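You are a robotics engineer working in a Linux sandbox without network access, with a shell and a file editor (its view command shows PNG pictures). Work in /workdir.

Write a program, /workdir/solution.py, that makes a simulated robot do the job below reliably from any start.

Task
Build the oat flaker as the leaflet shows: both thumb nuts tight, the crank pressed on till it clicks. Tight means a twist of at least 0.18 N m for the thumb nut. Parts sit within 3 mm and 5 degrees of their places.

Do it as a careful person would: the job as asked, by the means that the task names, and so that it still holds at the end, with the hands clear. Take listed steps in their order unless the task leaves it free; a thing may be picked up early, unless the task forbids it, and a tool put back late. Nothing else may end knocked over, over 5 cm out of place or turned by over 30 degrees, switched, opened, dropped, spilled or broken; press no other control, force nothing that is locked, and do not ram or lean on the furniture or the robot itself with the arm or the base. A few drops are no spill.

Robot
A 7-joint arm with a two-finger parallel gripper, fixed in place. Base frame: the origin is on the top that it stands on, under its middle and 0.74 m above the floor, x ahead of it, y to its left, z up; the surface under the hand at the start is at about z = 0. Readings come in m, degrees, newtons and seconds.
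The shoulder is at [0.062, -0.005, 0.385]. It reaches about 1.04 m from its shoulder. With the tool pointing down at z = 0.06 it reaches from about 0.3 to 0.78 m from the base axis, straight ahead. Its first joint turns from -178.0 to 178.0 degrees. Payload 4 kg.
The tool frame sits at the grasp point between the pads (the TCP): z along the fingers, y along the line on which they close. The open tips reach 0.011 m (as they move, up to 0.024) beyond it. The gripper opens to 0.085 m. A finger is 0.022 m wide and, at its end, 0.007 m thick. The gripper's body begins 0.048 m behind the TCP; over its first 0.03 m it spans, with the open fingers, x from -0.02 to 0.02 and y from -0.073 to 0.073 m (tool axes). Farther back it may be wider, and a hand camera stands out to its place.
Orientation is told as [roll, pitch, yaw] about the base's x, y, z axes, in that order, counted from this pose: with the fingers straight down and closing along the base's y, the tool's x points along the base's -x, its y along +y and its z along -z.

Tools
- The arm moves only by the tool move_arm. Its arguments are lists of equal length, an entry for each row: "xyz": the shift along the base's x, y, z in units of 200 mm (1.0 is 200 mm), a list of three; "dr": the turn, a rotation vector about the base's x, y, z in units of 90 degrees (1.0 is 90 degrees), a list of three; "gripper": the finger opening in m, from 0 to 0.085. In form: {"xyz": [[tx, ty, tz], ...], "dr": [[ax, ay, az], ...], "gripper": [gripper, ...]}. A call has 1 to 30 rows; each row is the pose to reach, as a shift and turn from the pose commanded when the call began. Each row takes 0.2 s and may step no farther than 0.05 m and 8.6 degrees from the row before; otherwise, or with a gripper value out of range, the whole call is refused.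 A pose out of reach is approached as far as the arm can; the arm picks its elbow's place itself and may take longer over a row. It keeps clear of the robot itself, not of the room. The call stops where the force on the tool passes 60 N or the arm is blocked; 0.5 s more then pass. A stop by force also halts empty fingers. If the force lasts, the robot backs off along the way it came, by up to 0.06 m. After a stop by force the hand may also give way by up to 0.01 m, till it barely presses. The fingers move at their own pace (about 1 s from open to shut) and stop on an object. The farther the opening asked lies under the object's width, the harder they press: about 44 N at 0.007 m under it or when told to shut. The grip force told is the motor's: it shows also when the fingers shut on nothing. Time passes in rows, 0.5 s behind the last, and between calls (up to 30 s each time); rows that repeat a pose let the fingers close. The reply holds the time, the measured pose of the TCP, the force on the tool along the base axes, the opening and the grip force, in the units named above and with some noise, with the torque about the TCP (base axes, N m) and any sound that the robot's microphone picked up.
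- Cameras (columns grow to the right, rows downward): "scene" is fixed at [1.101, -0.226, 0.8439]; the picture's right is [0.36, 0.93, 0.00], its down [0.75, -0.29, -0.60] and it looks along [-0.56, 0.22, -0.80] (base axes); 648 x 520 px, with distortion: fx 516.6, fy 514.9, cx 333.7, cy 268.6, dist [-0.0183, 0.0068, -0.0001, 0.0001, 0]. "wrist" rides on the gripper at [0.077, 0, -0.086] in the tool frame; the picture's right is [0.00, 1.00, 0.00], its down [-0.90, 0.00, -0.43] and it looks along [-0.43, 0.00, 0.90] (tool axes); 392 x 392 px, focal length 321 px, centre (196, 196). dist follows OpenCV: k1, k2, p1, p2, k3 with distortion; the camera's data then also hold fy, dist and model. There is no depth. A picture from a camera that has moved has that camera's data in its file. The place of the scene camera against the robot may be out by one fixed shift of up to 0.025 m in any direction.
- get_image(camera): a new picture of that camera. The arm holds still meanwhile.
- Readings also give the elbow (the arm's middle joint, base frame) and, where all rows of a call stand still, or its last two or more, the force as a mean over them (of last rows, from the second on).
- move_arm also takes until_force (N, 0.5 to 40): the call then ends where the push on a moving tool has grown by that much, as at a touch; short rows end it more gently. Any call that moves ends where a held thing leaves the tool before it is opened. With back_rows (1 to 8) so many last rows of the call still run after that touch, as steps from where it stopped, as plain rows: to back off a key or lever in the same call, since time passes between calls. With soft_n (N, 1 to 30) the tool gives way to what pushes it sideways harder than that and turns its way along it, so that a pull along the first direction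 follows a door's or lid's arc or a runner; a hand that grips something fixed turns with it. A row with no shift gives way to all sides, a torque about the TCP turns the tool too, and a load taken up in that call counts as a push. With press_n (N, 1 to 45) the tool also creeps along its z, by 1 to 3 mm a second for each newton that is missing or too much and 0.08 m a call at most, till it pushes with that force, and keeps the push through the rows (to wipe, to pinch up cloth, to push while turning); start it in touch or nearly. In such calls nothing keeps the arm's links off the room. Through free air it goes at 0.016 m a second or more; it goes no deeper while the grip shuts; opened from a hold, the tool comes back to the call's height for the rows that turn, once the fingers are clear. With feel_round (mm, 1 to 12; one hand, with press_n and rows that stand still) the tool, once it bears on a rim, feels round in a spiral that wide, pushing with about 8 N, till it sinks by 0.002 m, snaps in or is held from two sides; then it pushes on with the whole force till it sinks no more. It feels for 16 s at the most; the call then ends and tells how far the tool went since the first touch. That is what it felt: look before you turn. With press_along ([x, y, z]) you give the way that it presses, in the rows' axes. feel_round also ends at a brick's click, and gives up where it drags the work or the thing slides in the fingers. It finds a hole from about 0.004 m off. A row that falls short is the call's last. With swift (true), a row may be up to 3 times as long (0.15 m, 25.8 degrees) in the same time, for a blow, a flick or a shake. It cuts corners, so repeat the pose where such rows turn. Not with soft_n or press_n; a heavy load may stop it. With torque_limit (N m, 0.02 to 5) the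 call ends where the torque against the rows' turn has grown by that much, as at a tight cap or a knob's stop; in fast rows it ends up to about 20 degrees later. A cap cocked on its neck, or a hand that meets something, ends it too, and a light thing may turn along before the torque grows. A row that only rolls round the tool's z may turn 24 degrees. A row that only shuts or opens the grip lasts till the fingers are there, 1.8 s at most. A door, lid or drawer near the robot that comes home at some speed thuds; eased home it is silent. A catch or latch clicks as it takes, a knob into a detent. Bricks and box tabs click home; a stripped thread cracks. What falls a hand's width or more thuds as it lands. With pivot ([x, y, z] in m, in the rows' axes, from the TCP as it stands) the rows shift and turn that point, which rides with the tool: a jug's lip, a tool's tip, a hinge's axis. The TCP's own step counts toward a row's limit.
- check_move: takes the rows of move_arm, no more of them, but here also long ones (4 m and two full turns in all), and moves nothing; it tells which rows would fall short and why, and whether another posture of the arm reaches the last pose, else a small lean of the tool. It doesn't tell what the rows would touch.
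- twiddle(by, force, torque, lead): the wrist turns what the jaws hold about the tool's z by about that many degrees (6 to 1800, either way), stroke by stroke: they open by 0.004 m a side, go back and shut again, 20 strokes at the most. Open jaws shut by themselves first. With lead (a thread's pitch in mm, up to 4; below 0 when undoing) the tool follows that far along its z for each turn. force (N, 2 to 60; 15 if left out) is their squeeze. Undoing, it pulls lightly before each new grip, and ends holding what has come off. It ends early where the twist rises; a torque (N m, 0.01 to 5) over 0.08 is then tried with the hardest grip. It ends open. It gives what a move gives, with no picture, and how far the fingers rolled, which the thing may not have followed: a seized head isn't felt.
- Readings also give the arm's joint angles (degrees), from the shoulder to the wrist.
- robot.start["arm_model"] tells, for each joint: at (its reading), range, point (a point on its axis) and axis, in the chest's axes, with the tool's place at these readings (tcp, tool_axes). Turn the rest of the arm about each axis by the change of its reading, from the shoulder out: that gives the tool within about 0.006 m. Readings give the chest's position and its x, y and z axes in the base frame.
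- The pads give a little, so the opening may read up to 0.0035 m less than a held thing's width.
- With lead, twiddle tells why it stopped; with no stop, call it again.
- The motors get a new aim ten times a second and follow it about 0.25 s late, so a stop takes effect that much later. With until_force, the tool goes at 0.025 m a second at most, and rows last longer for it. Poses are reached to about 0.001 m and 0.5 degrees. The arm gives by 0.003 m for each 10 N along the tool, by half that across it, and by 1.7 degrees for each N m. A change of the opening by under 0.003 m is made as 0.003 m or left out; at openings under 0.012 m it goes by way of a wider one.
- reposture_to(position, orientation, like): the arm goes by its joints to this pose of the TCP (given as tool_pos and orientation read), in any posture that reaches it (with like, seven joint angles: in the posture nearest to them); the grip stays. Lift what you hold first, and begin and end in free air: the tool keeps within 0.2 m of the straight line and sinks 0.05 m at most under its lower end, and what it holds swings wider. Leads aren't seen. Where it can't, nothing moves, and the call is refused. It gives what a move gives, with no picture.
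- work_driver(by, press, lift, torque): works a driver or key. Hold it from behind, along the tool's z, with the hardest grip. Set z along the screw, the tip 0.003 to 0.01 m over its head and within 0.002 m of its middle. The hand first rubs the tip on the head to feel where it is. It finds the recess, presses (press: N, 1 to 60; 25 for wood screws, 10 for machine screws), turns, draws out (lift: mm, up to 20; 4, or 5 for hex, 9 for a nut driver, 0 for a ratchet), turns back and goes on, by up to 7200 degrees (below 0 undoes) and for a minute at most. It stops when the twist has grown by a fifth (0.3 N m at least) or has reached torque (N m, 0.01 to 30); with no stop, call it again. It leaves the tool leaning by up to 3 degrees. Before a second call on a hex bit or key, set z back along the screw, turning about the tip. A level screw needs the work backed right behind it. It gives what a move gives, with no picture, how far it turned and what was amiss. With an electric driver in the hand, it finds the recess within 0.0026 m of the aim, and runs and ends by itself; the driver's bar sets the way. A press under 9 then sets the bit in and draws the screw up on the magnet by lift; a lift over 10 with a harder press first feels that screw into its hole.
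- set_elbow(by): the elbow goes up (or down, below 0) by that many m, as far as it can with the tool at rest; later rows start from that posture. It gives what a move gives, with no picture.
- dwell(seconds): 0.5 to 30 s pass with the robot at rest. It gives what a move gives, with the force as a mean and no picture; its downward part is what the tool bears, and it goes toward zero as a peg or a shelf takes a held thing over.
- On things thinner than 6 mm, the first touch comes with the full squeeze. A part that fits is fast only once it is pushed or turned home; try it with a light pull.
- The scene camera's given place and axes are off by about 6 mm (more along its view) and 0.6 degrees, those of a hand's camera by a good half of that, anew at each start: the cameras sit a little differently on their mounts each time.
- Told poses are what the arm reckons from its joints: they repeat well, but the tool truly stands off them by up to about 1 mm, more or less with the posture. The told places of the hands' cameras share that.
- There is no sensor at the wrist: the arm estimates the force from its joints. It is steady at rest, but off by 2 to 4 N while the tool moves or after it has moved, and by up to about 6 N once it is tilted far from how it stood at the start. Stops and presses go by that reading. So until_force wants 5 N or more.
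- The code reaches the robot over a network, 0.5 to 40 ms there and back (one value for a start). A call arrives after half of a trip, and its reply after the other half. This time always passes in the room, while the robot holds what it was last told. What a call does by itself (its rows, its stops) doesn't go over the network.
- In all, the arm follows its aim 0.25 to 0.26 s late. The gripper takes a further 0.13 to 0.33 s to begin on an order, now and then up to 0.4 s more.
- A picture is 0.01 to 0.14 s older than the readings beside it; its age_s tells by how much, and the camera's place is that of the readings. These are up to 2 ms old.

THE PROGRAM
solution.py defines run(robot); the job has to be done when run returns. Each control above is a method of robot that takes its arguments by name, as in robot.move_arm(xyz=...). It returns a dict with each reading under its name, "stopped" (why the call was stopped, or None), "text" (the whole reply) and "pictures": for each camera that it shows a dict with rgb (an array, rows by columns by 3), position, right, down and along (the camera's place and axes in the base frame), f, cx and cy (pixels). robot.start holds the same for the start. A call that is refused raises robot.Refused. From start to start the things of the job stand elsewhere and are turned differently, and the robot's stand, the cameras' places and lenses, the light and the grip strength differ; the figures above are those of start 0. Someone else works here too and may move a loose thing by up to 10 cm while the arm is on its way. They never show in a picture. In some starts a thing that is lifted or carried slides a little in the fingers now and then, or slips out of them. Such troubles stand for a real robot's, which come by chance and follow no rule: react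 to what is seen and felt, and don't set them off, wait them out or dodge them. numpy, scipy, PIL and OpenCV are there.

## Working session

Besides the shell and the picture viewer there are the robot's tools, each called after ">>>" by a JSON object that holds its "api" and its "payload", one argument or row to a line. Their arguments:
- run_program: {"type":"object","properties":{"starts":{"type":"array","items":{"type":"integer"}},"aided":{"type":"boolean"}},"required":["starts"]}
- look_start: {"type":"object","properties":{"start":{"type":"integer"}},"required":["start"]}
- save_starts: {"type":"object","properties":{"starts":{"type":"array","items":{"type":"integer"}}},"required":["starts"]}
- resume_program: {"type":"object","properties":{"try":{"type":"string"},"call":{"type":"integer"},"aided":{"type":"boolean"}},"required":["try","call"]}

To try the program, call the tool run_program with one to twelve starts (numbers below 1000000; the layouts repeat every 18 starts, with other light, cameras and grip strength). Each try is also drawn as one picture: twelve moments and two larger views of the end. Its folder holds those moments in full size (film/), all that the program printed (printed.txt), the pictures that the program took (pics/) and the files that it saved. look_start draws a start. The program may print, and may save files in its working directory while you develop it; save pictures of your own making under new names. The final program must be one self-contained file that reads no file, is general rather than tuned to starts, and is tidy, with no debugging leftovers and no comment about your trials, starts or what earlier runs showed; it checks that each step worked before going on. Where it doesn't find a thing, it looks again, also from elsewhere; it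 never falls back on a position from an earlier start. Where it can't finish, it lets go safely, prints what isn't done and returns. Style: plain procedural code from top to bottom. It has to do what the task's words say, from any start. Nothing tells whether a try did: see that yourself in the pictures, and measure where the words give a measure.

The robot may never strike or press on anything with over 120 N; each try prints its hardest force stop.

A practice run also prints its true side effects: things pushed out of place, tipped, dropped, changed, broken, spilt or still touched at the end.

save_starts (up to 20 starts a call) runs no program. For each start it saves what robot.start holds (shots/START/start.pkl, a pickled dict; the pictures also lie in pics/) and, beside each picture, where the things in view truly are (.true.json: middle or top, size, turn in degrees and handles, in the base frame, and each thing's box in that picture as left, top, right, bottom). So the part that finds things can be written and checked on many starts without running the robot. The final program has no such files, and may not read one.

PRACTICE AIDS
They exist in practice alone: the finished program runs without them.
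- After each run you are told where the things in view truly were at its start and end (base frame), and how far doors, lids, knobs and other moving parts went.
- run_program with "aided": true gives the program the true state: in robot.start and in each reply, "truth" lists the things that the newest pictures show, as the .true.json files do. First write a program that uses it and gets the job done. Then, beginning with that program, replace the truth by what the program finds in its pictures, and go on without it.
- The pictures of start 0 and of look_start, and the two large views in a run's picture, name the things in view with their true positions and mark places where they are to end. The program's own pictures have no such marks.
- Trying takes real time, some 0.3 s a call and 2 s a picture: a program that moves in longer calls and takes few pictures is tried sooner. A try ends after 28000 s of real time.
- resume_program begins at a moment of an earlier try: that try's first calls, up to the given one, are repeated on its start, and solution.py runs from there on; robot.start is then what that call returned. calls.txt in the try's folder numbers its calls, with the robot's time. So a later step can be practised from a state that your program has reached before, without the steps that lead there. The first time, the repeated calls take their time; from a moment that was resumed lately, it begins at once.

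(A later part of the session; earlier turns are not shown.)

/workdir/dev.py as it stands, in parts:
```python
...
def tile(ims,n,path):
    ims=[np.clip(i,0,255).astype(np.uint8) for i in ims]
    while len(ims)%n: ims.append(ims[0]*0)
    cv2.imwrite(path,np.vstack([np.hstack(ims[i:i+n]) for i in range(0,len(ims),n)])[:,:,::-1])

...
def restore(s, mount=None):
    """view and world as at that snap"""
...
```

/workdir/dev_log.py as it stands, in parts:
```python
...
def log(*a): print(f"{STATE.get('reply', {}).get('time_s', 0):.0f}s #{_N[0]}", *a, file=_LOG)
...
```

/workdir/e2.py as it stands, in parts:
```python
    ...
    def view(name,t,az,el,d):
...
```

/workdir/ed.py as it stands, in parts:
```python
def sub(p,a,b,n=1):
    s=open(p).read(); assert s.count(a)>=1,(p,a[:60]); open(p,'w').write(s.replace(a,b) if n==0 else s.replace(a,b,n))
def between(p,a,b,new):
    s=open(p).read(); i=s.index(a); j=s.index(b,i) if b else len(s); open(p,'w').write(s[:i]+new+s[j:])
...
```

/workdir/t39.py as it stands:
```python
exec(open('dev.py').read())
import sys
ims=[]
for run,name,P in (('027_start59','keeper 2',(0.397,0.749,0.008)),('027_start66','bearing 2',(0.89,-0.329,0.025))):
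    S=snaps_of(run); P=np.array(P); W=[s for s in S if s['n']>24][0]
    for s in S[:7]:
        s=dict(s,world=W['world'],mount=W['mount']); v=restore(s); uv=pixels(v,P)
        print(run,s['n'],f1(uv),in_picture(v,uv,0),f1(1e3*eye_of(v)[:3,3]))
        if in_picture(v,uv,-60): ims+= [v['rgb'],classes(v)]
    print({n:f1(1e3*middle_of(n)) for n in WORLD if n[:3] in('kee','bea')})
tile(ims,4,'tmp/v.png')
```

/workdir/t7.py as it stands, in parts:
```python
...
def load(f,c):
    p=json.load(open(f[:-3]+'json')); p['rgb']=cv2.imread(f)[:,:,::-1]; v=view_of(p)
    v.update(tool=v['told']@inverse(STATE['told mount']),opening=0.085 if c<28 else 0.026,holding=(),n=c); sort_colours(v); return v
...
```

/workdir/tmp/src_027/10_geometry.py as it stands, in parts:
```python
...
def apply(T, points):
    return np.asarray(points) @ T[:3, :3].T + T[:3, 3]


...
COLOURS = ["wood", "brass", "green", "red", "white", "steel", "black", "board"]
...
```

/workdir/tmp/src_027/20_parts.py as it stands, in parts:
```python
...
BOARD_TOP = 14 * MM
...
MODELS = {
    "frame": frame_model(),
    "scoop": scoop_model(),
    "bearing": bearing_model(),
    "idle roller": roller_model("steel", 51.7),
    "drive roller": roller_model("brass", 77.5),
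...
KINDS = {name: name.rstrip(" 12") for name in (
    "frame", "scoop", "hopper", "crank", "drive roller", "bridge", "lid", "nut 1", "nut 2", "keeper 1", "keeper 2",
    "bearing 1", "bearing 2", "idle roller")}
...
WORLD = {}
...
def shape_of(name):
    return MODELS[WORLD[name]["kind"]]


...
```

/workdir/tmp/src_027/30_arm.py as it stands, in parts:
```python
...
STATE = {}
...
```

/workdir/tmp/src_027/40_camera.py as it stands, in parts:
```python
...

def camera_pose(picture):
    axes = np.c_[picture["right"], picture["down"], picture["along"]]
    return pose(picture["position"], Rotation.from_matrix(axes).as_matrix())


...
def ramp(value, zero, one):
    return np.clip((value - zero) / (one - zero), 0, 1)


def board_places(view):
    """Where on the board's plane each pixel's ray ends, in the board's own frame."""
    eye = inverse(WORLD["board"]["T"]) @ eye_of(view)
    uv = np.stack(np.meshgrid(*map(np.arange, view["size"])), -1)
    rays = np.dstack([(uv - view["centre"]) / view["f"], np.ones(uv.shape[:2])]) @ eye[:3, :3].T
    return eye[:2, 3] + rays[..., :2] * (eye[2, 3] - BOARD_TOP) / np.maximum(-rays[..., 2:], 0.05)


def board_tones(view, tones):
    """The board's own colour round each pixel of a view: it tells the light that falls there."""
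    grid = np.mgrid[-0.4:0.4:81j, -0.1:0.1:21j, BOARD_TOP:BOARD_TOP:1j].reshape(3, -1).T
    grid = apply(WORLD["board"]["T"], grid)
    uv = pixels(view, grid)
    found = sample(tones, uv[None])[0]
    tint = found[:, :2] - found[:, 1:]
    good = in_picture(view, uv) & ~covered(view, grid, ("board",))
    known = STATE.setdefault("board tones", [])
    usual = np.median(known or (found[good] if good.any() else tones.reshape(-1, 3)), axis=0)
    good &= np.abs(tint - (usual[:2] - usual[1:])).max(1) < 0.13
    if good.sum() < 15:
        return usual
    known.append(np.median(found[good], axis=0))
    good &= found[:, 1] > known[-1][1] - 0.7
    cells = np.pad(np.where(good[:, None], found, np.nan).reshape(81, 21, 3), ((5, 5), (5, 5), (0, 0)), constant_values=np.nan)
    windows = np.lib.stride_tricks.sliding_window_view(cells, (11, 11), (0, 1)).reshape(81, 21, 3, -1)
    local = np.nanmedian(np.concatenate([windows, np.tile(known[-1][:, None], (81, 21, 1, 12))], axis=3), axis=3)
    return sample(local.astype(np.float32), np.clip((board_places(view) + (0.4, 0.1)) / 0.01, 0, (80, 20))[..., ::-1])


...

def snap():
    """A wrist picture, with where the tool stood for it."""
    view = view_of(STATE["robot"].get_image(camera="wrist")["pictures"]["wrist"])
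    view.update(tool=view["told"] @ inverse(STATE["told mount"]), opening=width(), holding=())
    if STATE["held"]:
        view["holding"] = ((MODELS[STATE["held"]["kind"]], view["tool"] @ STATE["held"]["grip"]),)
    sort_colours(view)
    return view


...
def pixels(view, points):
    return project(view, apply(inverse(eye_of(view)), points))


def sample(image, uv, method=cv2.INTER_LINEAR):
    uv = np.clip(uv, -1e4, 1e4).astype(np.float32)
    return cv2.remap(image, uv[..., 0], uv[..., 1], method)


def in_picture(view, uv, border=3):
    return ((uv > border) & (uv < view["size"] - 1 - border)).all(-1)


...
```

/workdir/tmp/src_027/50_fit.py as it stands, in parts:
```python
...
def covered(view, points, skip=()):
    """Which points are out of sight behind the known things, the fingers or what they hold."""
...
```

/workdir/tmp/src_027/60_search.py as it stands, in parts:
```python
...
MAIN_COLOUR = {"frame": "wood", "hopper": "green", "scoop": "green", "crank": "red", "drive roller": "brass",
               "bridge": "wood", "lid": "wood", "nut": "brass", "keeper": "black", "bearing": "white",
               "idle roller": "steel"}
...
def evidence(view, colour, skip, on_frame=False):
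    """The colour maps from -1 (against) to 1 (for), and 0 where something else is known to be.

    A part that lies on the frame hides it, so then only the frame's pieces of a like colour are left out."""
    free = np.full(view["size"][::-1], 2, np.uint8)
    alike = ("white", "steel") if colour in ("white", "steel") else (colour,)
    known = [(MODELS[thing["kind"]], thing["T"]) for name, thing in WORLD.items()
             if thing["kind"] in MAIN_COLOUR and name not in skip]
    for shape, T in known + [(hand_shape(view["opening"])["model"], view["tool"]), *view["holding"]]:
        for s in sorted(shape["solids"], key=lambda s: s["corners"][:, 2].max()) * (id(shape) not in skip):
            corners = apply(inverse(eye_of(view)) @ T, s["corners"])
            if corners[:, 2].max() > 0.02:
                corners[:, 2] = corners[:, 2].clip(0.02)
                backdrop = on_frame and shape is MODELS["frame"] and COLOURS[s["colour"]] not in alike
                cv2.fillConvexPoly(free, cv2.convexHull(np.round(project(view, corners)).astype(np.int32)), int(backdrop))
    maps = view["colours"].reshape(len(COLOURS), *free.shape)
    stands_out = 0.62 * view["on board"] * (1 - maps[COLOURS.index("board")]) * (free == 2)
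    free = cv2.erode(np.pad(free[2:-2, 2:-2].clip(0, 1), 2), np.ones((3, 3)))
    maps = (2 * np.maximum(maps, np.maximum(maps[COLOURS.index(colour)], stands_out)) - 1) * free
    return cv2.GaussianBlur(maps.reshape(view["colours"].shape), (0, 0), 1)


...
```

View /workdir/tmp/v.png

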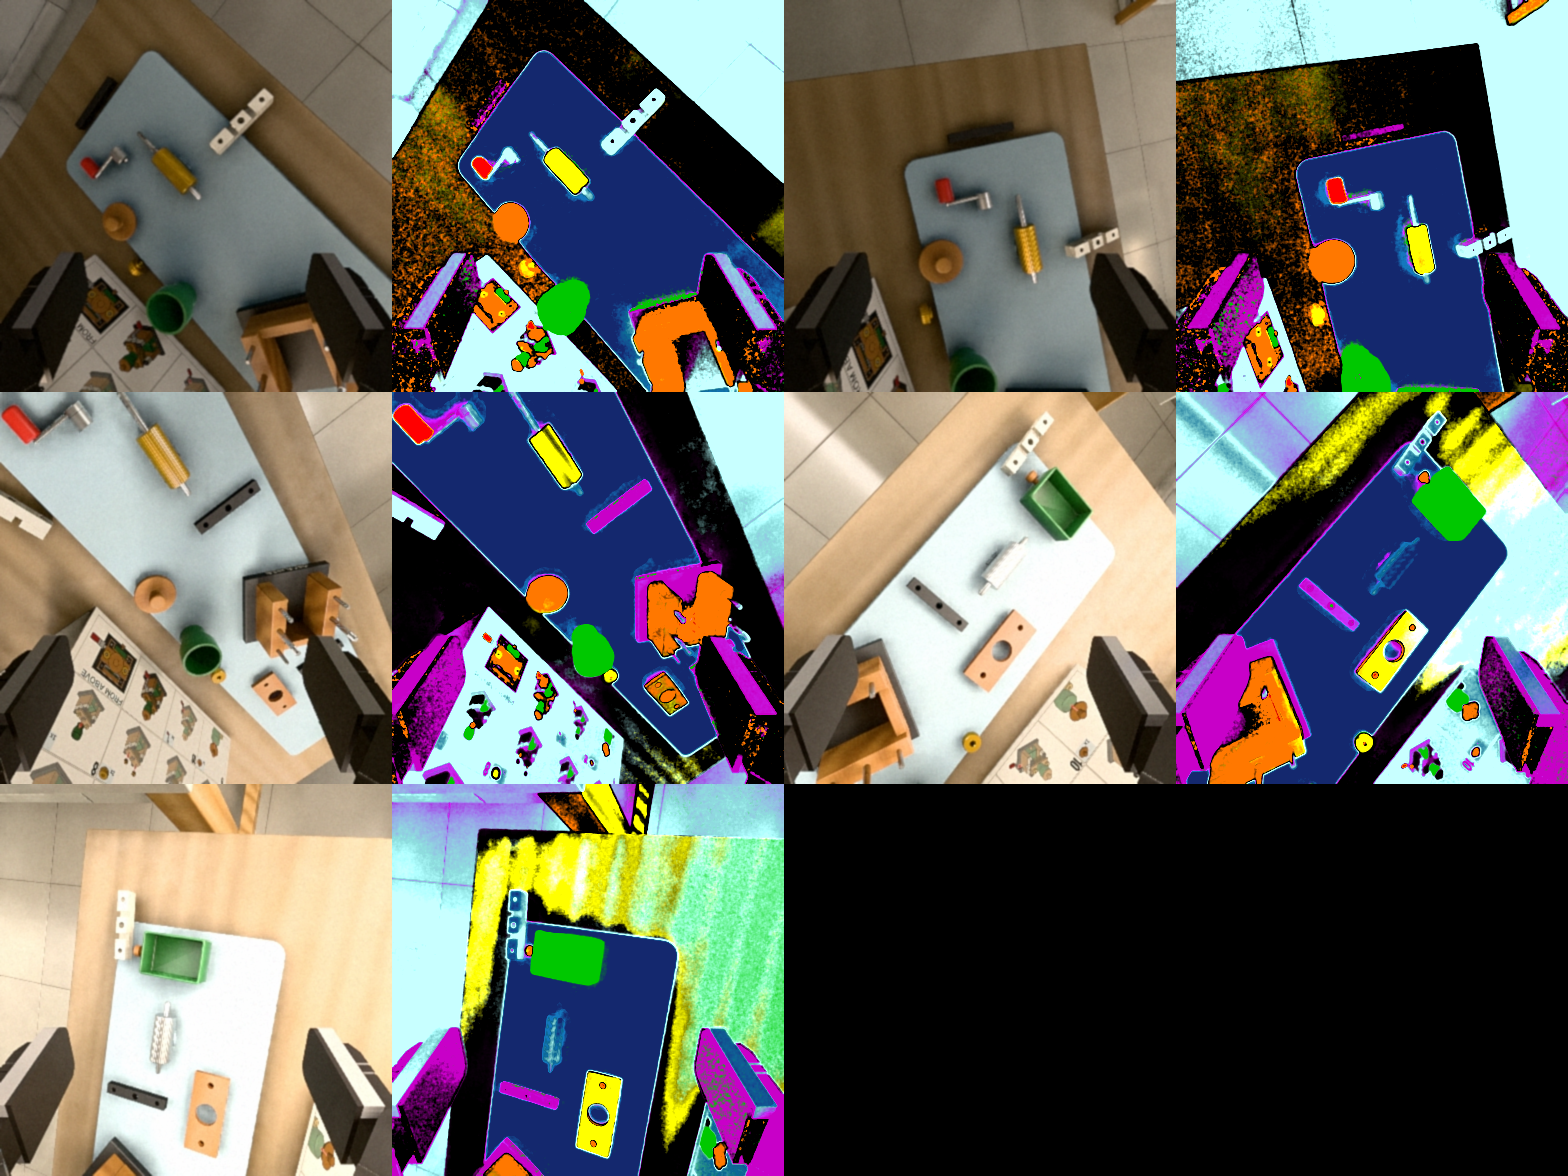

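```bash
cd /workdir && cat src/10_geometry.py | sed -n 60,220p && cat src/20_parts.py
```

```text
def gap(A, B):
    """Distance and angle (degrees) between two poses."""
    d = difference(A, B)
    return np.linalg.norm(d[3:]), np.degrees(np.linalg.norm(d[:3]))


def angle(a, b):
    return np.degrees(np.arccos(np.clip(unit(a) @ unit(b), -1, 1)))


def aligning(a, b):
    """The smallest rotation that takes direction a to direction b."""
    axis = np.cross(a, b)
    if np.linalg.norm(axis) < 1e-9:
        axis = np.cross(a, X if abs(unit(a)[0]) < 0.9 else Y)
    return spin(axis, angle(a, b))


def heading(degrees):
    return spin(Z, degrees) @ X


# ---------------------------------------------------------------- solids and models

COLOURS = ["wood", "brass", "green", "red", "white", "steel", "black", "board"]


def solid(ring_a, ring_b, colour="black"):
    """A convex solid between two rings of corners (mm): its faces and its edges."""
    a, b = np.array(ring_a) * MM, np.array(ring_b) * MM
    n = len(a)
    corners = np.vstack([a, b])
    cap = np.cross(a[1] - a[0], a[2] - a[1])
    normals = unit(np.vstack([np.cross(np.roll(a, -1, 0) - a, b - a), cap, cap]))
    anchors = np.vstack([a, a[0], b[0]])
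    normals *= np.sign(((anchors - corners.mean(0)) * normals).sum(1))[:, None]
    edges = []
    for i in range(n):
        j = (i + 1) % n
        edges += [(a[i], a[j], normals[i], normals[n]), (b[i], b[j], normals[i], normals[n + 1]),
                  (a[j], b[j], normals[i], normals[j])]
    return {"corners": corners, "normals": normals, "offsets": (normals * anchors).sum(1),
            "edges": edges, "colour": COLOURS.index(colour)}


def box(xs, ys, zs, colour="black"):
    ring = [(xs[0], ys[0]), (xs[1], ys[0]), (xs[1], ys[1]), (xs[0], ys[1])]
    return solid([(x, y, zs[0]) for x, y in ring], [(x, y, zs[1]) for x, y in ring], colour)


def circle(centre, axis, radius, sides=24):
    a = np.arange(sides)[:, None] * 2 * np.pi / sides
    u = unit(np.cross(axis, X if abs(axis[0]) < 0.9 else Y))
    return np.asarray(centre) + radius * 1.005 * (np.cos(a) * u + np.sin(a) * np.cross(axis, u))


def cone(origin, axis, span, radii, colour="black", sides=24):
    radii = np.broadcast_to(radii, 2)
    return solid(*[circle(origin + axis * s, axis, r, sides) for s, r in zip(span, radii)], colour)


def rounded(xs, ys, z, radius):
    """The corners of a level rectangle with rounded corners."""
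    centres = [(xs[1] - radius, ys[1] - radius), (xs[0] + radius, ys[1] - radius),
               (xs[0] + radius, ys[0] + radius), (xs[1] - radius, ys[0] + radius)]
    return np.array([(x, y, z) + radius * heading(90 * k + a)
                     for k, (x, y) in enumerate(centres) for a in (0, 22.5, 45, 67.5, 90)])


def distance(shape, points):
    """How far points in a model's own frame lie outside it (below zero: inside)."""
    depth = points @ shape["normals"].T - shape["offsets"]
    return np.maximum.reduceat(depth, shape["starts"], axis=1).min(1)


def model(solids, rims=(), spacing=2.0 * MM):
    """Joins solids and the rims of their holes (ring, face normal); samples all true edges."""
    corners = np.vstack([s["corners"] for s in solids])
    middle = (corners.min(0) + corners.max(0)) / 2
    shape = {"solids": solids, "corners": corners, "middle": middle,
             "radius": np.linalg.norm(corners - middle, axis=1).max(),
             "normals": np.vstack([s["normals"] for s in solids]),
             "offsets": np.concatenate([s["offsets"] for s in solids]),
             "starts": np.cumsum([0] + [len(s["normals"]) for s in solids[:-1]])}
    edges = [e + (s["colour"],) for s in solids for e in s["edges"]]
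    for ring, normal in rims:
        edges += [(a * MM, b * MM, normal, normal, 0) for a, b in zip(ring, np.roll(ring, -1, 0))]
    rows = []
    for a, b, first, second, colour in edges:
        count = max(1, round(np.linalg.norm(b - a) / spacing + 0.01))
        along = (np.arange(count)[:, None] + 0.5) / count
        rows.append(np.c_[a + along * (b - a), np.tile(np.r_[unit(b - a), first, second, colour], (count, 1))])
    point, tangent, first, second, colour = np.split(np.vstack(rows), [3, 6, 9, 12], axis=1)
    bend = (first * second).sum(1)
    rim, sharp = bend > 0.9999, bend < 0.85

    def inside(a, b):
        return distance(shape, point + 0.2 * MM * (a * first + b * second)) < 0

    beside = inside(1, -1).astype(int) + inside(-1, 1)
    seam = sharp & ((beside == 2) | ((beside == 1) & ~inside(1, 1)))
    keep = rim | ~(seam | (distance(shape, point) < -0.1 * MM))
    shape.update(point=point[keep], tangent=tangent[keep], first=first[keep], second=second[keep],
                 crease=(sharp | rim)[keep], rim=rim[keep], colour=colour[keep, 0])
    return shape


def joined(shape, other, T):
    """A model with another one fixed to it at a pose."""
    R, normals = T[:3, :3].T, other["normals"] @ T[:3, :3].T
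    added = {"normals": normals, "offsets": other["offsets"] + normals @ T[:3, 3],
             "starts": other["starts"] + len(shape["normals"])}
    added.update({key: apply(T, other[key]) for key in ("corners", "point", "skin")})
    added.update({key: other[key] @ R for key in ("tangent", "first", "second")})
    added.update({key: other[key] for key in ("crease", "rim", "colour")})
    whole = {key: np.concatenate([shape[key], added[key]]) for key in added}
    points, areas, colours = other["patches"]
    whole["patches"] = [np.concatenate(both) for both in zip(shape["patches"], (apply(T, points), areas @ R, colours))]
    whole["solids"] = shape["solids"] + [{"corners": apply(T, s["corners"]), "colour": s["colour"]} for s in other["solids"]]
    whole["middle"] = (whole["corners"].min(0) + whole["corners"].max(0)) / 2
    whole["radius"] = np.linalg.norm(whole["corners"] - whole["middle"], axis=1).max()
    return whole


def patches(shape, count=150):
    """Equal patches of a model's outer faces: their middles, area vectors and colours."""
    rows = []
    for s in shape["solids"]:
        a, b = np.split(s["corners"], 2)
        for i in range(len(a)):
            j = (i + 1) % len(a)
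            for corners, face in (((a[i], a[j], b[i]), i), ((b[i], b[j], a[j]), i),
                                  ((a[i], a[j], a.mean(0)), -2), ((b[i], b[j], b.mean(0)), -1)):
                rows.append(np.r_[np.ravel(corners), s["normals"][face], s["colour"]])
    rows = np.array(rows)
    rows = rows[np.lexsort(np.round(rows[:, 9:12], 1).T)]
    area = np.cumsum(np.linalg.norm(np.cross(rows[:, 3:6] - rows[:, :3], rows[:, 6:9] - rows[:, :3]), axis=1)) / 2
    rows = rows[np.searchsorted(area, (np.arange(count) + 0.5) / count * area[-1])]
    u, v = ((np.arange(count)[:, None] + 0.5) * (0.7548777, 0.5698403) % 1).T[..., None]
    u, v = np.where(u + v > 1, 1 - u, u), np.where(u + v > 1, 1 - v, v)
    points = rows[:, :3] * (1 - u - v) + rows[:, 3:6] * u + rows[:, 6:9] * v
    outer = distance(shape, points + 0.3 * MM * rows[:, 9:12]) > 0
    return points[outer], rows[outer, 9:12] * area[-1] / count, rows[outer, 12].astype(int)


def blocked(shape, points, eye, swell):
    """Which of the points a model, swollen by so much, hides from the eye (all in its frame)."""
    hidden = np.zeros(len(points), bool)
    rays = unit(points - eye)
    towards = shape["middle"] - eye
    near = np.flatnonzero(towards @ towards - (rays @ towards) ** 2 < (shape["radius"] + abs(swell)) ** 2)
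    if len(near):
        slope = (eye - points[near]) @ shape["normals"].T
        slope[np.abs(slope) < 1e-12] = 1e-12
        t = (shape["offsets"] + swell - points[near] @ shape["normals"].T) / slope
        enter = np.maximum.reduceat(np.where(slope < 0, t, 0), shape["starts"], axis=1)
        leave = np.minimum.reduceat(np.where(slope > 0, t, 1), shape["starts"], axis=1)
        hidden[near] = (np.maximum(enter, 0) < np.minimum(leave, 1)).any(1)
    return hidden


# ---------------------------------------------------------------- the parts (mm)

ORIGIN = np.zeros(3)
BOARD_TOP = 14 * MM


def holes(axis, height, places):
    """The rims, on both faces, of upright holes at (place along the axis, radius)."""
    return [(circle(axis * at + Z * z, Z, r), Z * side) for at, r in places for z, side in ((0, -1), (height, 1))]


def frame_model():
    solids = [box((-70, 70), (-60, 60), (0, 15.3), "black"), box((-31.2, 31.2), (38.2, 50), (15.3, 60.4), "wood")]
    for side in (-1, 1):
        solids.append(box(sorted((side * 31.2, side * 52.8)), (-49.8, 49.8), (15.3, 71.2), "wood"))
        for y, radius, top in ((-36, 2.9, 101.8), (0, 3.9, 124), (36, 2.9, 101.8)):
            foot = np.array([side * 42, y, 0])
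            solids += [cone(foot, Z, (71.2, top - 1), radius, "steel", 16),
                       cone(foot, Z, (top - 1, top), (radius, radius - 1), "steel", 16)]
    return model(solids, spacing=3 * MM)


def scoop_model():
    xs, ys = (-29, 29), (-42.8, 42.8)
    return model([solid(rounded(xs, ys, 0, 4), rounded(xs, ys, 36, 4), "green"),
                  cone(Z * 20, -Y, (42.8, 52), 3.8, "wood"), cone(Z * 20, -Y, (52, 59.7), 7.9, "wood")],
                 [(rounded((-26.6, 26.6), (-40.4, 40.4), 36, 2), Z)])


def bearing_model():
    blocks = [box((-8, 8), ys, (12.5, 21), "white") for ys in ((-48, -20), (-11, 11), (20, 48))]
    return model([box((-8, 8), (-48, 48), (0, 12.5), "white")] + blocks,
                 holes(Y, 21, ((-36, 3.5), (0, 4.5), (36, 3.5))))


def roller_model(colour, end):
    return model([cone(ORIGIN, X, (-32, 32), 15, colour), cone(ORIGIN, X, (-51.7, -32), 3.9, "steel", 16),
                  cone(ORIGIN, X, (32, end), 3.9, "steel", 16)])


def lathe_model(colour, sections, rims=()):
    return model([cone(ORIGIN, Z, span, radii, colour, 36) for span, radii in sections],
                 [(circle(Z * z, Z, r, 36), Z * side) for z, r, side in rims])


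MODELS = {
    "frame": frame_model(),
    "scoop": scoop_model(),
    "bearing": bearing_model(),
    "idle roller": roller_model("steel", 51.7),
    "drive roller": roller_model("brass", 77.5),
    "keeper": model([box((-8, 8), (-48, 48), (0, 12), "black")], holes(Y, 12, ((-36, 3.5), (0, 4.5), (36, 3.5)))),
    "bridge": model([box((-56, 56), (-24, 24), (0, 8), "wood")], holes(X, 8, ((-42, 4.6), (0, 15.7), (42, 4.6)))),
    "nut": lathe_model("brass", (((0, 4), 8), ((4, 13.8), 12.7)), ((0, 4.6, -1), (13.8, 4.6, 1))),
    "hopper": lathe_model("green", (((0, 7), 14.7), ((7, 21), 20.5), ((21, 42.5), (20.5, 29)), ((42.5, 66), 29)),
                          ((66, 25.9, 1),)),
    "lid": lathe_model("wood", (((0, 6), (23.5, 25)), ((6, 11), 29.3), ((11, 19), 8.1), ((19, 29.6), 10.8),
                                ((29.6, 31), (10.8, 9.4)))),
    "crank": model([cone(ORIGIN, X, (0, 22.2), 10, "steel"), box((16.7, 20.7), (-5.9, 5.9), (-52, 0), "steel")]
                   + [cone(-Z * 50, X, span, radii, "red") for span, radii in
                      (((20.7, 22.6), (7.8, 9.65)), ((22.6, 50.8), 9.65), ((50.8, 52.7), (9.65, 7.8)))],
                   [(circle(ORIGIN, X, 4.4), -X)]),
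    "board": model([solid(*[rounded((-430, 430), (-120, 120), z, 20) for z in (0, 14)], "board")], spacing=10 * MM),
    "leaflet": model([solid(*[[(x, 0, 0), (x, 134, 265), (x, 140, 265), (x, 193, 0)] for x in (-210, 210)], "white")],
                     spacing=10 * MM),
    "table": model([box((-2000, 2000), (-2000, 2000), (-300, 0))], spacing=1),
    "stand": model([box((-115, 115), (-135, 220), (0, 103)), cone(X * 60, Z, (103, 440), 55, sides=12),
                    cone(np.array([-75, 160, 0]), Z, (103, 900), 50, sides=12)], spacing=1),
    "rest": model([box((-45, 45), (-18, 18), (0, 8))], spacing=1),
    "cradle": model([box((-12, 12), (-18, 18), (0, 4))], spacing=1),
    "room": model([box(sorted((side * near, side * 1500)), (-700, 700), (0, high))
                   for side in (-1, 1) for near, high in ((565, 125), (800, 500))], spacing=1),
    "unknown": model([box((-520, 520), (-420, 420), (0, 275))], spacing=1),
}
ROUND = ("nut", "hopper", "lid")
KINDS = {name: name.rstrip(" 12") for name in (
    "frame", "scoop", "hopper", "crank", "drive roller", "bridge", "lid", "nut 1", "nut 2", "keeper 1", "keeper 2",
    "bearing 1", "bearing 2", "idle roller")}

FLOOR = ("table", "board")
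WORLD = {}


def put(name, kind, T):
    WORLD[name] = {"kind": kind, "T": T}


def shape_of(name):
    return MODELS[WORLD[name]["kind"]]


def middle_of(name):
    return apply(WORLD[name]["T"], shape_of(name)["middle"])


def off_board(point):
    """How far a point lies beyond the board's edge, seen from above (below zero: within it)."""
    return (np.abs(apply(inverse(WORLD["board"]["T"]), point)[:2]) - (0.43, 0.12)).max()


def surface(solids, spacing):
    """Points spread over the faces of solids."""
    def between(a, b):
        count = int(np.ceil(np.linalg.norm(b - a, axis=-1).max() / spacing)) + 1
        return np.linspace(a, b, count)

    points = []
    for s in solids:
        a, b = np.split(s["corners"], 2)
        for i in range(len(a)):
            j = (i + 1) % len(a)
            edge = between(np.array([a[i], b[i]]), np.array([a[j], b[j]]))
            points.append(between(edge[:, 0], edge[:, 1]).reshape(-1, 3))
            points += [between(edge[:, k], ring.mean(0) + 0 * edge[:, k]).reshape(-1, 3) for k, ring in enumerate((a, b))]
    points = np.vstack(points)
    _, first = np.unique(np.round(points / spacing), axis=0, return_index=True)
    return np.vstack([points[first]] + [s["corners"] for s in solids if len(s["corners"]) <= 16])


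def clearance(points, skip=(), limit=0.03):
    """The least distance of the points from the known things, up to the limit."""
    points = points.reshape(-1, 3)
    low, high = points.min(0) - limit, points.max(0) + limit
    least = limit
    for name, thing in WORLD.items():
        if name in skip:
            continue
        shape = MODELS[thing["kind"]]
        corners = apply(thing["T"], shape["corners"])
        a, b = corners.min(0), corners.max(0)
        if (a > high).any() or (b < low).any():
            continue
        near = points[((points > a - least) & (points < b + least)).all(1)]
        if len(near):
            least = min(least, distance(shape, apply(inverse(thing["T"]), near)).min())
        if least < 0:
            break
    return least


# ---------------------------------------------------------------- the hand (mm, tool frame)

HAND_SHAPES = {}


def tip_reach(opening):
    """How far the finger tips stand out beyond the tool's centre."""
    return np.sqrt(0.0571 ** 2 - (opening / 2 - 0.005) ** 2) - 0.0323


def hand_shape(opening):
    """The hand at an opening: its fingers as a model, and fine and coarse points on all of it."""
    key = round(opening / MM)
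    if key not in HAND_SHAPES:
        half, tip = key / 2, tip_reach(key * MM) / MM
        pads, links = [], []
        for side in (-1, 1):
            pads += [box((-11, 11), sorted((side * half, side * (half + 7.5))), (tip - 37.5, tip)),
                     box((-8, 8), sorted((side * (half + 7.5), side * (half + 13.5))), (tip - 37.5, tip - 6))]
            outline = np.float32([(half + 1, tip - 38), (half + 14, tip - 36), (half + 32, tip - 42),
                                  (63 + 0.2 * half, -62 - 0.6 * half), (60, -98), (8, -98)])
            outline = cv2.convexHull(outline)[:, 0].astype(float)
            links.append(solid(*[[(x, side * y, z) for y, z in outline] for x in (-19.5, 19.5)]))
        palm = [(-22, -48), (22, -48), (43, -80), (43, -100), (-43, -100), (-43, -80)]
        links.append(solid(*[[(x, y, z) for y, z in palm] for x in (-19.5, 19.5)]))
        body = [cone(ORIGIN, Z, (-280, -95), 40, sides=16), box((-57, -30), (-15, 15), (-124, -83)),
                box((35, 99), (-16, 16), (-125, -80)), box((35, 81), (-48, 48), (-170, -134))]
        HAND_SHAPES[key] = {
            "model": model(pads + links, spacing=1), "whole": model(pads + links + body, spacing=1),
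            "fine": np.vstack([surface(pads, 3 * MM), surface(links, 6 * MM), surface(body, 12 * MM)]),
            "coarse": np.vstack([surface(pads, 9 * MM), surface(links + body, 18 * MM)])}
    return HAND_SHAPES[key]


for part_shape in MODELS.values():
    part_shape["patches"] = patches(part_shape, 150 if part_shape["radius"] < 0.08 else 400)
    if part_shape["radius"] < 0.15:
        part_shape["skin"] = surface(part_shape["solids"], 5 * MM)
scoop_skin = MODELS["scoop"]["skin"]
MODELS["scoop"]["skin"] = scoop_skin[(np.abs(scoop_skin[:, :2]) > (0.026, 0.04)).any(1) | (scoop_skin[:, 2] < MM)]
BARE_FRAME = MODELS["frame"]
```

```bash
cd /workdir && cat > t41.py <<'E'
exec(open('dev.py').read())
for run in ('027_start66','027_start63'):
    S=[]
    with open(f'runs/{run}/snaps.pkl','rb') as f:
        while len(S)<14: S.append(pickle.load(f))
    W=S[-1]; C=[]
    g=np.mgrid[-0.4:0.4:81j,-0.1:0.1:21j,BOARD_TOP:BOARD_TOP:1j].reshape(3,-1).T
    for s in S[:7]:
        v=restore(dict(s,world=W['world'],mount=W['mount'],seated={},held=None)); P=apply(WORLD['board']['T'],g); uv=pixels(v,P); ok=in_picture(v,uv)&~covered(v,P,('board',)); C.append(sample(v['rgb'],uv[None])[0][ok])
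    C=np.vstack(C)
    for r in range(100,256,10):
        m=(C[:,0]>=r)&(C[:,0]<r+10)
        if m.sum()>10: print(run,r,m.sum(),np.median(C[m],0).round(),C[m].std(0).round(1))
E
python t41.py; grep -n "on board" src/*
```

```text
027_start66 100 18 [105. 113. 112.] [3.  4.  4.8]
027_start66 110 24 [116. 125. 123.] [3.1 3.5 5.1]
027_start66 120 42 [126. 137. 135.] [2.5 4.9 6.1]
027_start66 130 60 [136. 145. 143.] [2.9 5.2 5.8]
027_start66 140 73 [146. 155. 153.] [3.  5.2 7.9]
027_start66 150 93 [155. 166. 164.] [2.7 6.4 9.2]
027_start66 160 164 [166. 176. 174.] [3.  6.6 9.2]
027_start66 170 250 [176. 188. 186.] [3.  5.  6.7]
027_start66 180 276 [186. 199. 196.] [2.8 3.8 4.7]
027_start66 190 366 [195. 209. 206.] [2.7 4.2 5.8]
027_start66 200 439 [205. 219. 217.] [2.8 6.4 7.2]
027_start66 210 387 [215. 228. 225.] [2.8 6.5 7.3]
027_start66 220 422 [225. 238. 234.] [3.  5.9 7.1]
027_start66 230 391 [235. 249. 245.] [3.  6.  8.2]
027_start66 240 701 [245. 254. 253.] [2.8 2.8 4.9]
027_start66 250 822 [254. 254. 254.] [1.4 1.5 3.4]
027_start63 100 369 [105. 136. 154.] [3.  5.9 8.6]
027_start63 110 677 [116. 149. 169.] [2.9 4.  5.2]
027_start63 120 1035 [125. 160. 181.] [2.8 3.8 4.9]
027_start63 130 994 [135. 171. 193.] [3.  4.1 5.3]
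027_start63 140 805 [144. 182. 205.] [2.7 3.6 4.4]
027_start63 150 305 [154. 195. 219.] [3.  4.  4.9]
027_start63 160 81 [164. 207. 232.] [ 3.   6.  10.9]
027_start63 170 20 [171. 216. 244.] [1.2 1.4 1.7]
src/40_camera.py:70:    view["on board"] = np.float32((np.abs(board_places(view)) < (0.422, 0.114)).all(-1))
src/60_search.py:31:    stands_out = 0.62 * view["on board"] * (1 - maps[COLOURS.index("board")]) * (free == 2)
```

```bash
cd /workdir && cat ed.py | head -30 && cat > p50.py <<'E'
from ed import *
between('src/40_camera.py','def board_tones(view, tones):','def snap():','''def local_tones(found, good, usual):
    """Medians of the good samples round the points of GROUND; the usual colour counts as a dozen more."""
    cells = np.pad(np.where(good[..., None], found, np.nan), ((5, 5), (5, 5), (0, 0)), constant_values=np.nan)
    windows = np.lib.stride_tricks.sliding_window_view(cells, (11, 11), (0, 1)).reshape(*found.shape, -1)
    windows = np.sort(np.concatenate([windows, np.tile(usual[:, None], (*good.shape, 1, 12))], axis=3), axis=3)
    return np.take_along_axis(windows, np.isfinite(windows).sum(3, keepdims=True) // 2, 3)[..., 0].astype(np.float32)


def tinted_like(tones, usual):
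    return np.abs(np.diff(tones - usual)).max(-1) < 0.13


def ground_tones(view, tones):
    """The board's and the table's own colours round the points of GROUND: they tell the light that falls there."""
    beyond = (np.abs(GROUND) - (0.43, 0.12)).max(-1)
    points = apply(WORLD["board"]["T"], np.dstack([GROUND, BOARD_TOP * (beyond < 0)]))
    uv = pixels(view, points)
    found, clipped = sample(tones, uv), sample(view["rgb"], uv) > 250
    shown = in_picture(view, uv) & ~covered(view, points.reshape(-1, 3)).reshape(beyond.shape)
    board, table = shown & (beyond < -0.015), shown & (np.abs(beyond - 0.04) < 0.025)
    known = STATE.setdefault("board tones", [])
    usual = np.median(known or (found[board] if board.any() else tones.reshape(-1, 3)), axis=0)
    unclipped = np.where(clipped, usual + (found - usual).max(-1, keepdims=True), found)
    board &= tinted_like(unclipped, usual)
    if (board & ~clipped.any(-1)).sum() >= 15:
        known.append(np.median(found[board & ~clipped.any(-1)], axis=0))
    if board.sum() >= 15:
        usual = np.median(unclipped[board], axis=0)
    table &= found[..., 0] - found[..., 2] > usual[0] - usual[2] + 0.2
    brown = np.median(found[table], axis=0) if table.sum() >= 15 else usual + (0, -0.26, -0.54)
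    return (local_tones(unclipped, board & (unclipped[..., 1] > usual[1] - 0.7), usual),
            local_tones(found, table & tinted_like(found, brown), brown))


def sort_colours(view):
    """How well each pixel suits each colour, judged against the board's blue (one map below the other),
    and how far it stands out from the board or table behind it."""
    tones, places = np.log(view["rgb"] + 10), board_places(view)
    cells = np.clip((places - GROUND[0, 0]) / 0.01, 0, np.array(GROUND.shape[:2]) - 1)[..., ::-1]
    to_board, to_table = [(tones - sample(ground, cells)).transpose(2, 0, 1) for ground in ground_tones(view, tones)]
    clipped = ramp(view["rgb"], 246, 253).transpose(2, 0, 1)
    red = to_board[0] + 0.08 * clipped[0] * (1 - clipped[2])
    blue = to_board[2] + clipped[2] * np.maximum(red - to_board[2], 0)
    light = to_board[1] + clipped[1] * np.maximum((red + blue) / 2 - to_board[1], 0)
    orange, yellow, warm = red - light, light - blue, red - blue
    green = ramp(yellow - orange, 0.07, 0.2) * ramp(orange, 0.16, 0.08)
    woody = ramp(orange - 0.1 * yellow, 0.28, 0.34)
    grey = ramp(warm, 0.44, 0.34) * (1 - green)
    glare = ramp(view["rgb"][..., 0], 232, 246) * ramp(warm, 0.27, 0.35)
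    ripple = cv2.morphologyEx(np.float32(light), cv2.MORPH_GRADIENT, np.ones((3, 3)))
    fluted = ramp(cv2.medianBlur(cv2.erode(cv2.blur(ripple, (3, 3)), np.ones((5, 5))), 5), 0.035, 0.07)
    beyond = (np.abs(places) - (0.43, 0.12)).max(-1)
    table = (ramp(np.abs(to_table[0] - to_table[1]), 0.11, 0.06) * ramp(np.abs(to_table[1] - to_table[2]), 0.17, 0.1)
             * ramp(to_table[1], -1.1, -0.7) * ramp(to_table[1], 0.4, 0.25) * (beyond > -0.004))
    maps = {"wood": woody * ramp(orange, 0.85, 0.7),
            "brass": (1 - woody) * ramp(orange, 0.1, 0.2)
            * np.maximum(glare, ramp(warm, 0.33, 0.43) * ramp(light + warm, 0.42, 0.68)),
            "green": green,
            "red": ramp(orange, 0.68, 0.9),
            "white": grey * ramp(warm, 0.1, 0.19) * ramp(light, -0.6, -0.25),
            "steel": grey * ramp(warm + 0.1 * np.clip(light, 0, 0.3) + 0.06 * fluted, 0.035, 0.095) * ramp(light, -0.9, -0.5),
            "black": np.maximum(ramp(warm, 0.52, 0.38) * (1 - green) * ramp(light - 2 * np.clip(warm, -0.05, 0.1), -0.55, -0.85),
                                ramp(to_table[0] - to_table[2], -0.12, -0.24) * ramp(to_table[0], -0.3, -0.5) * (1 - green) * (beyond > 0.004)),
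            "board": ramp(warm, 0.16, 0.06) * (1 - green) * ramp(light, -1.2, -0.8)}
    view["colours"] = np.vstack([maps[name] * (1 - table) for name in COLOURS]).astype(np.float32)
    view["stands out"] = np.float32((1 - maps["board"] * (beyond < 0.012)) * (1 - table)
                                    * ((beyond < -0.007) | (beyond > 0.004)) * (np.abs(places) < (0.53, 0.185)).all(-1))


''')
sub('src/40_camera.py','def camera_pose(picture):','''GROUND = np.mgrid[-0.5:0.5:101j, -0.18:0.18:37j].transpose(1, 2, 0)  # points on and round the board, 1 cm apart


def camera_pose(picture):''')
sub('src/60_search.py','''    stands_out = 0.62 * view["on board"] * (1 - maps[COLOURS.index("board")]) * (free == 2)
''','''    stands_out = 0.62 * view["stands out"] * (free == 2)
''')
sub('src/60_search.py','''    free = np.full(view["size"][::-1], 2, np.uint8)
    alike = ("white", "steel") if colour in ("white", "steel") else (colour,)
    known = [(MODELS[thing["kind"]], thing["T"]) for name, thing in WORLD.items()
             if thing["kind"] in MAIN_COLOUR and name not in skip]
''','''    free = np.full(view["size"][::-1], 2, np.uint8)
    alike = ("white", "steel") if colour in ("white", "steel") else (colour,)
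    known = [(shape_of(name), WORLD[name]["T"]) for name in ("leaflet", *KINDS) if name in WORLD and name not in skip]
''')
sub('src/60_search.py','''                backdrop = on_frame and shape is MODELS["frame"] and COLOURS[s["colour"]] not in alike
''','''                backdrop = shape is MODELS["leaflet"] or (
                    on_frame and shape is MODELS["frame"] and COLOURS[s["colour"]] not in alike)
''')
E
python p50.py && grep -n "def between" -A8 ed.py; sed -i 's/ims+= \[v\[.rgb.\],classes(v)\]/ims+= [v["rgb"],classes(v),np.dstack([v["stands out"]]*3)*255]/; s/tile(ims,4,/tile(ims,3,/' t39.py && time python t39.py >/dev/null
```

```text
def sub(p,a,b,n=1):
    s=open(p).read(); assert s.count(a)>=1,(p,a[:60]); open(p,'w').write(s.replace(a,b) if n==0 else s.replace(a,b,n))
def between(p,a,b,new):
    s=open(p).read(); i=s.index(a); j=s.index(b,i) if b else len(s); open(p,'w').write(s[:i]+new+s[j:])
def notes(t): open('NOTES.md','a').write(t+'\n')
3:def between(p,a,b,new):
4-    s=open(p).read(); i=s.index(a); j=s.index(b,i) if b else len(s); open(p,'w').write(s[:i]+new+s[j:])
5-def notes(t): open('NOTES.md','a').write(t+'\n')
real	0m1.843s
user	0m1.712s
sys	0m0.134s
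```

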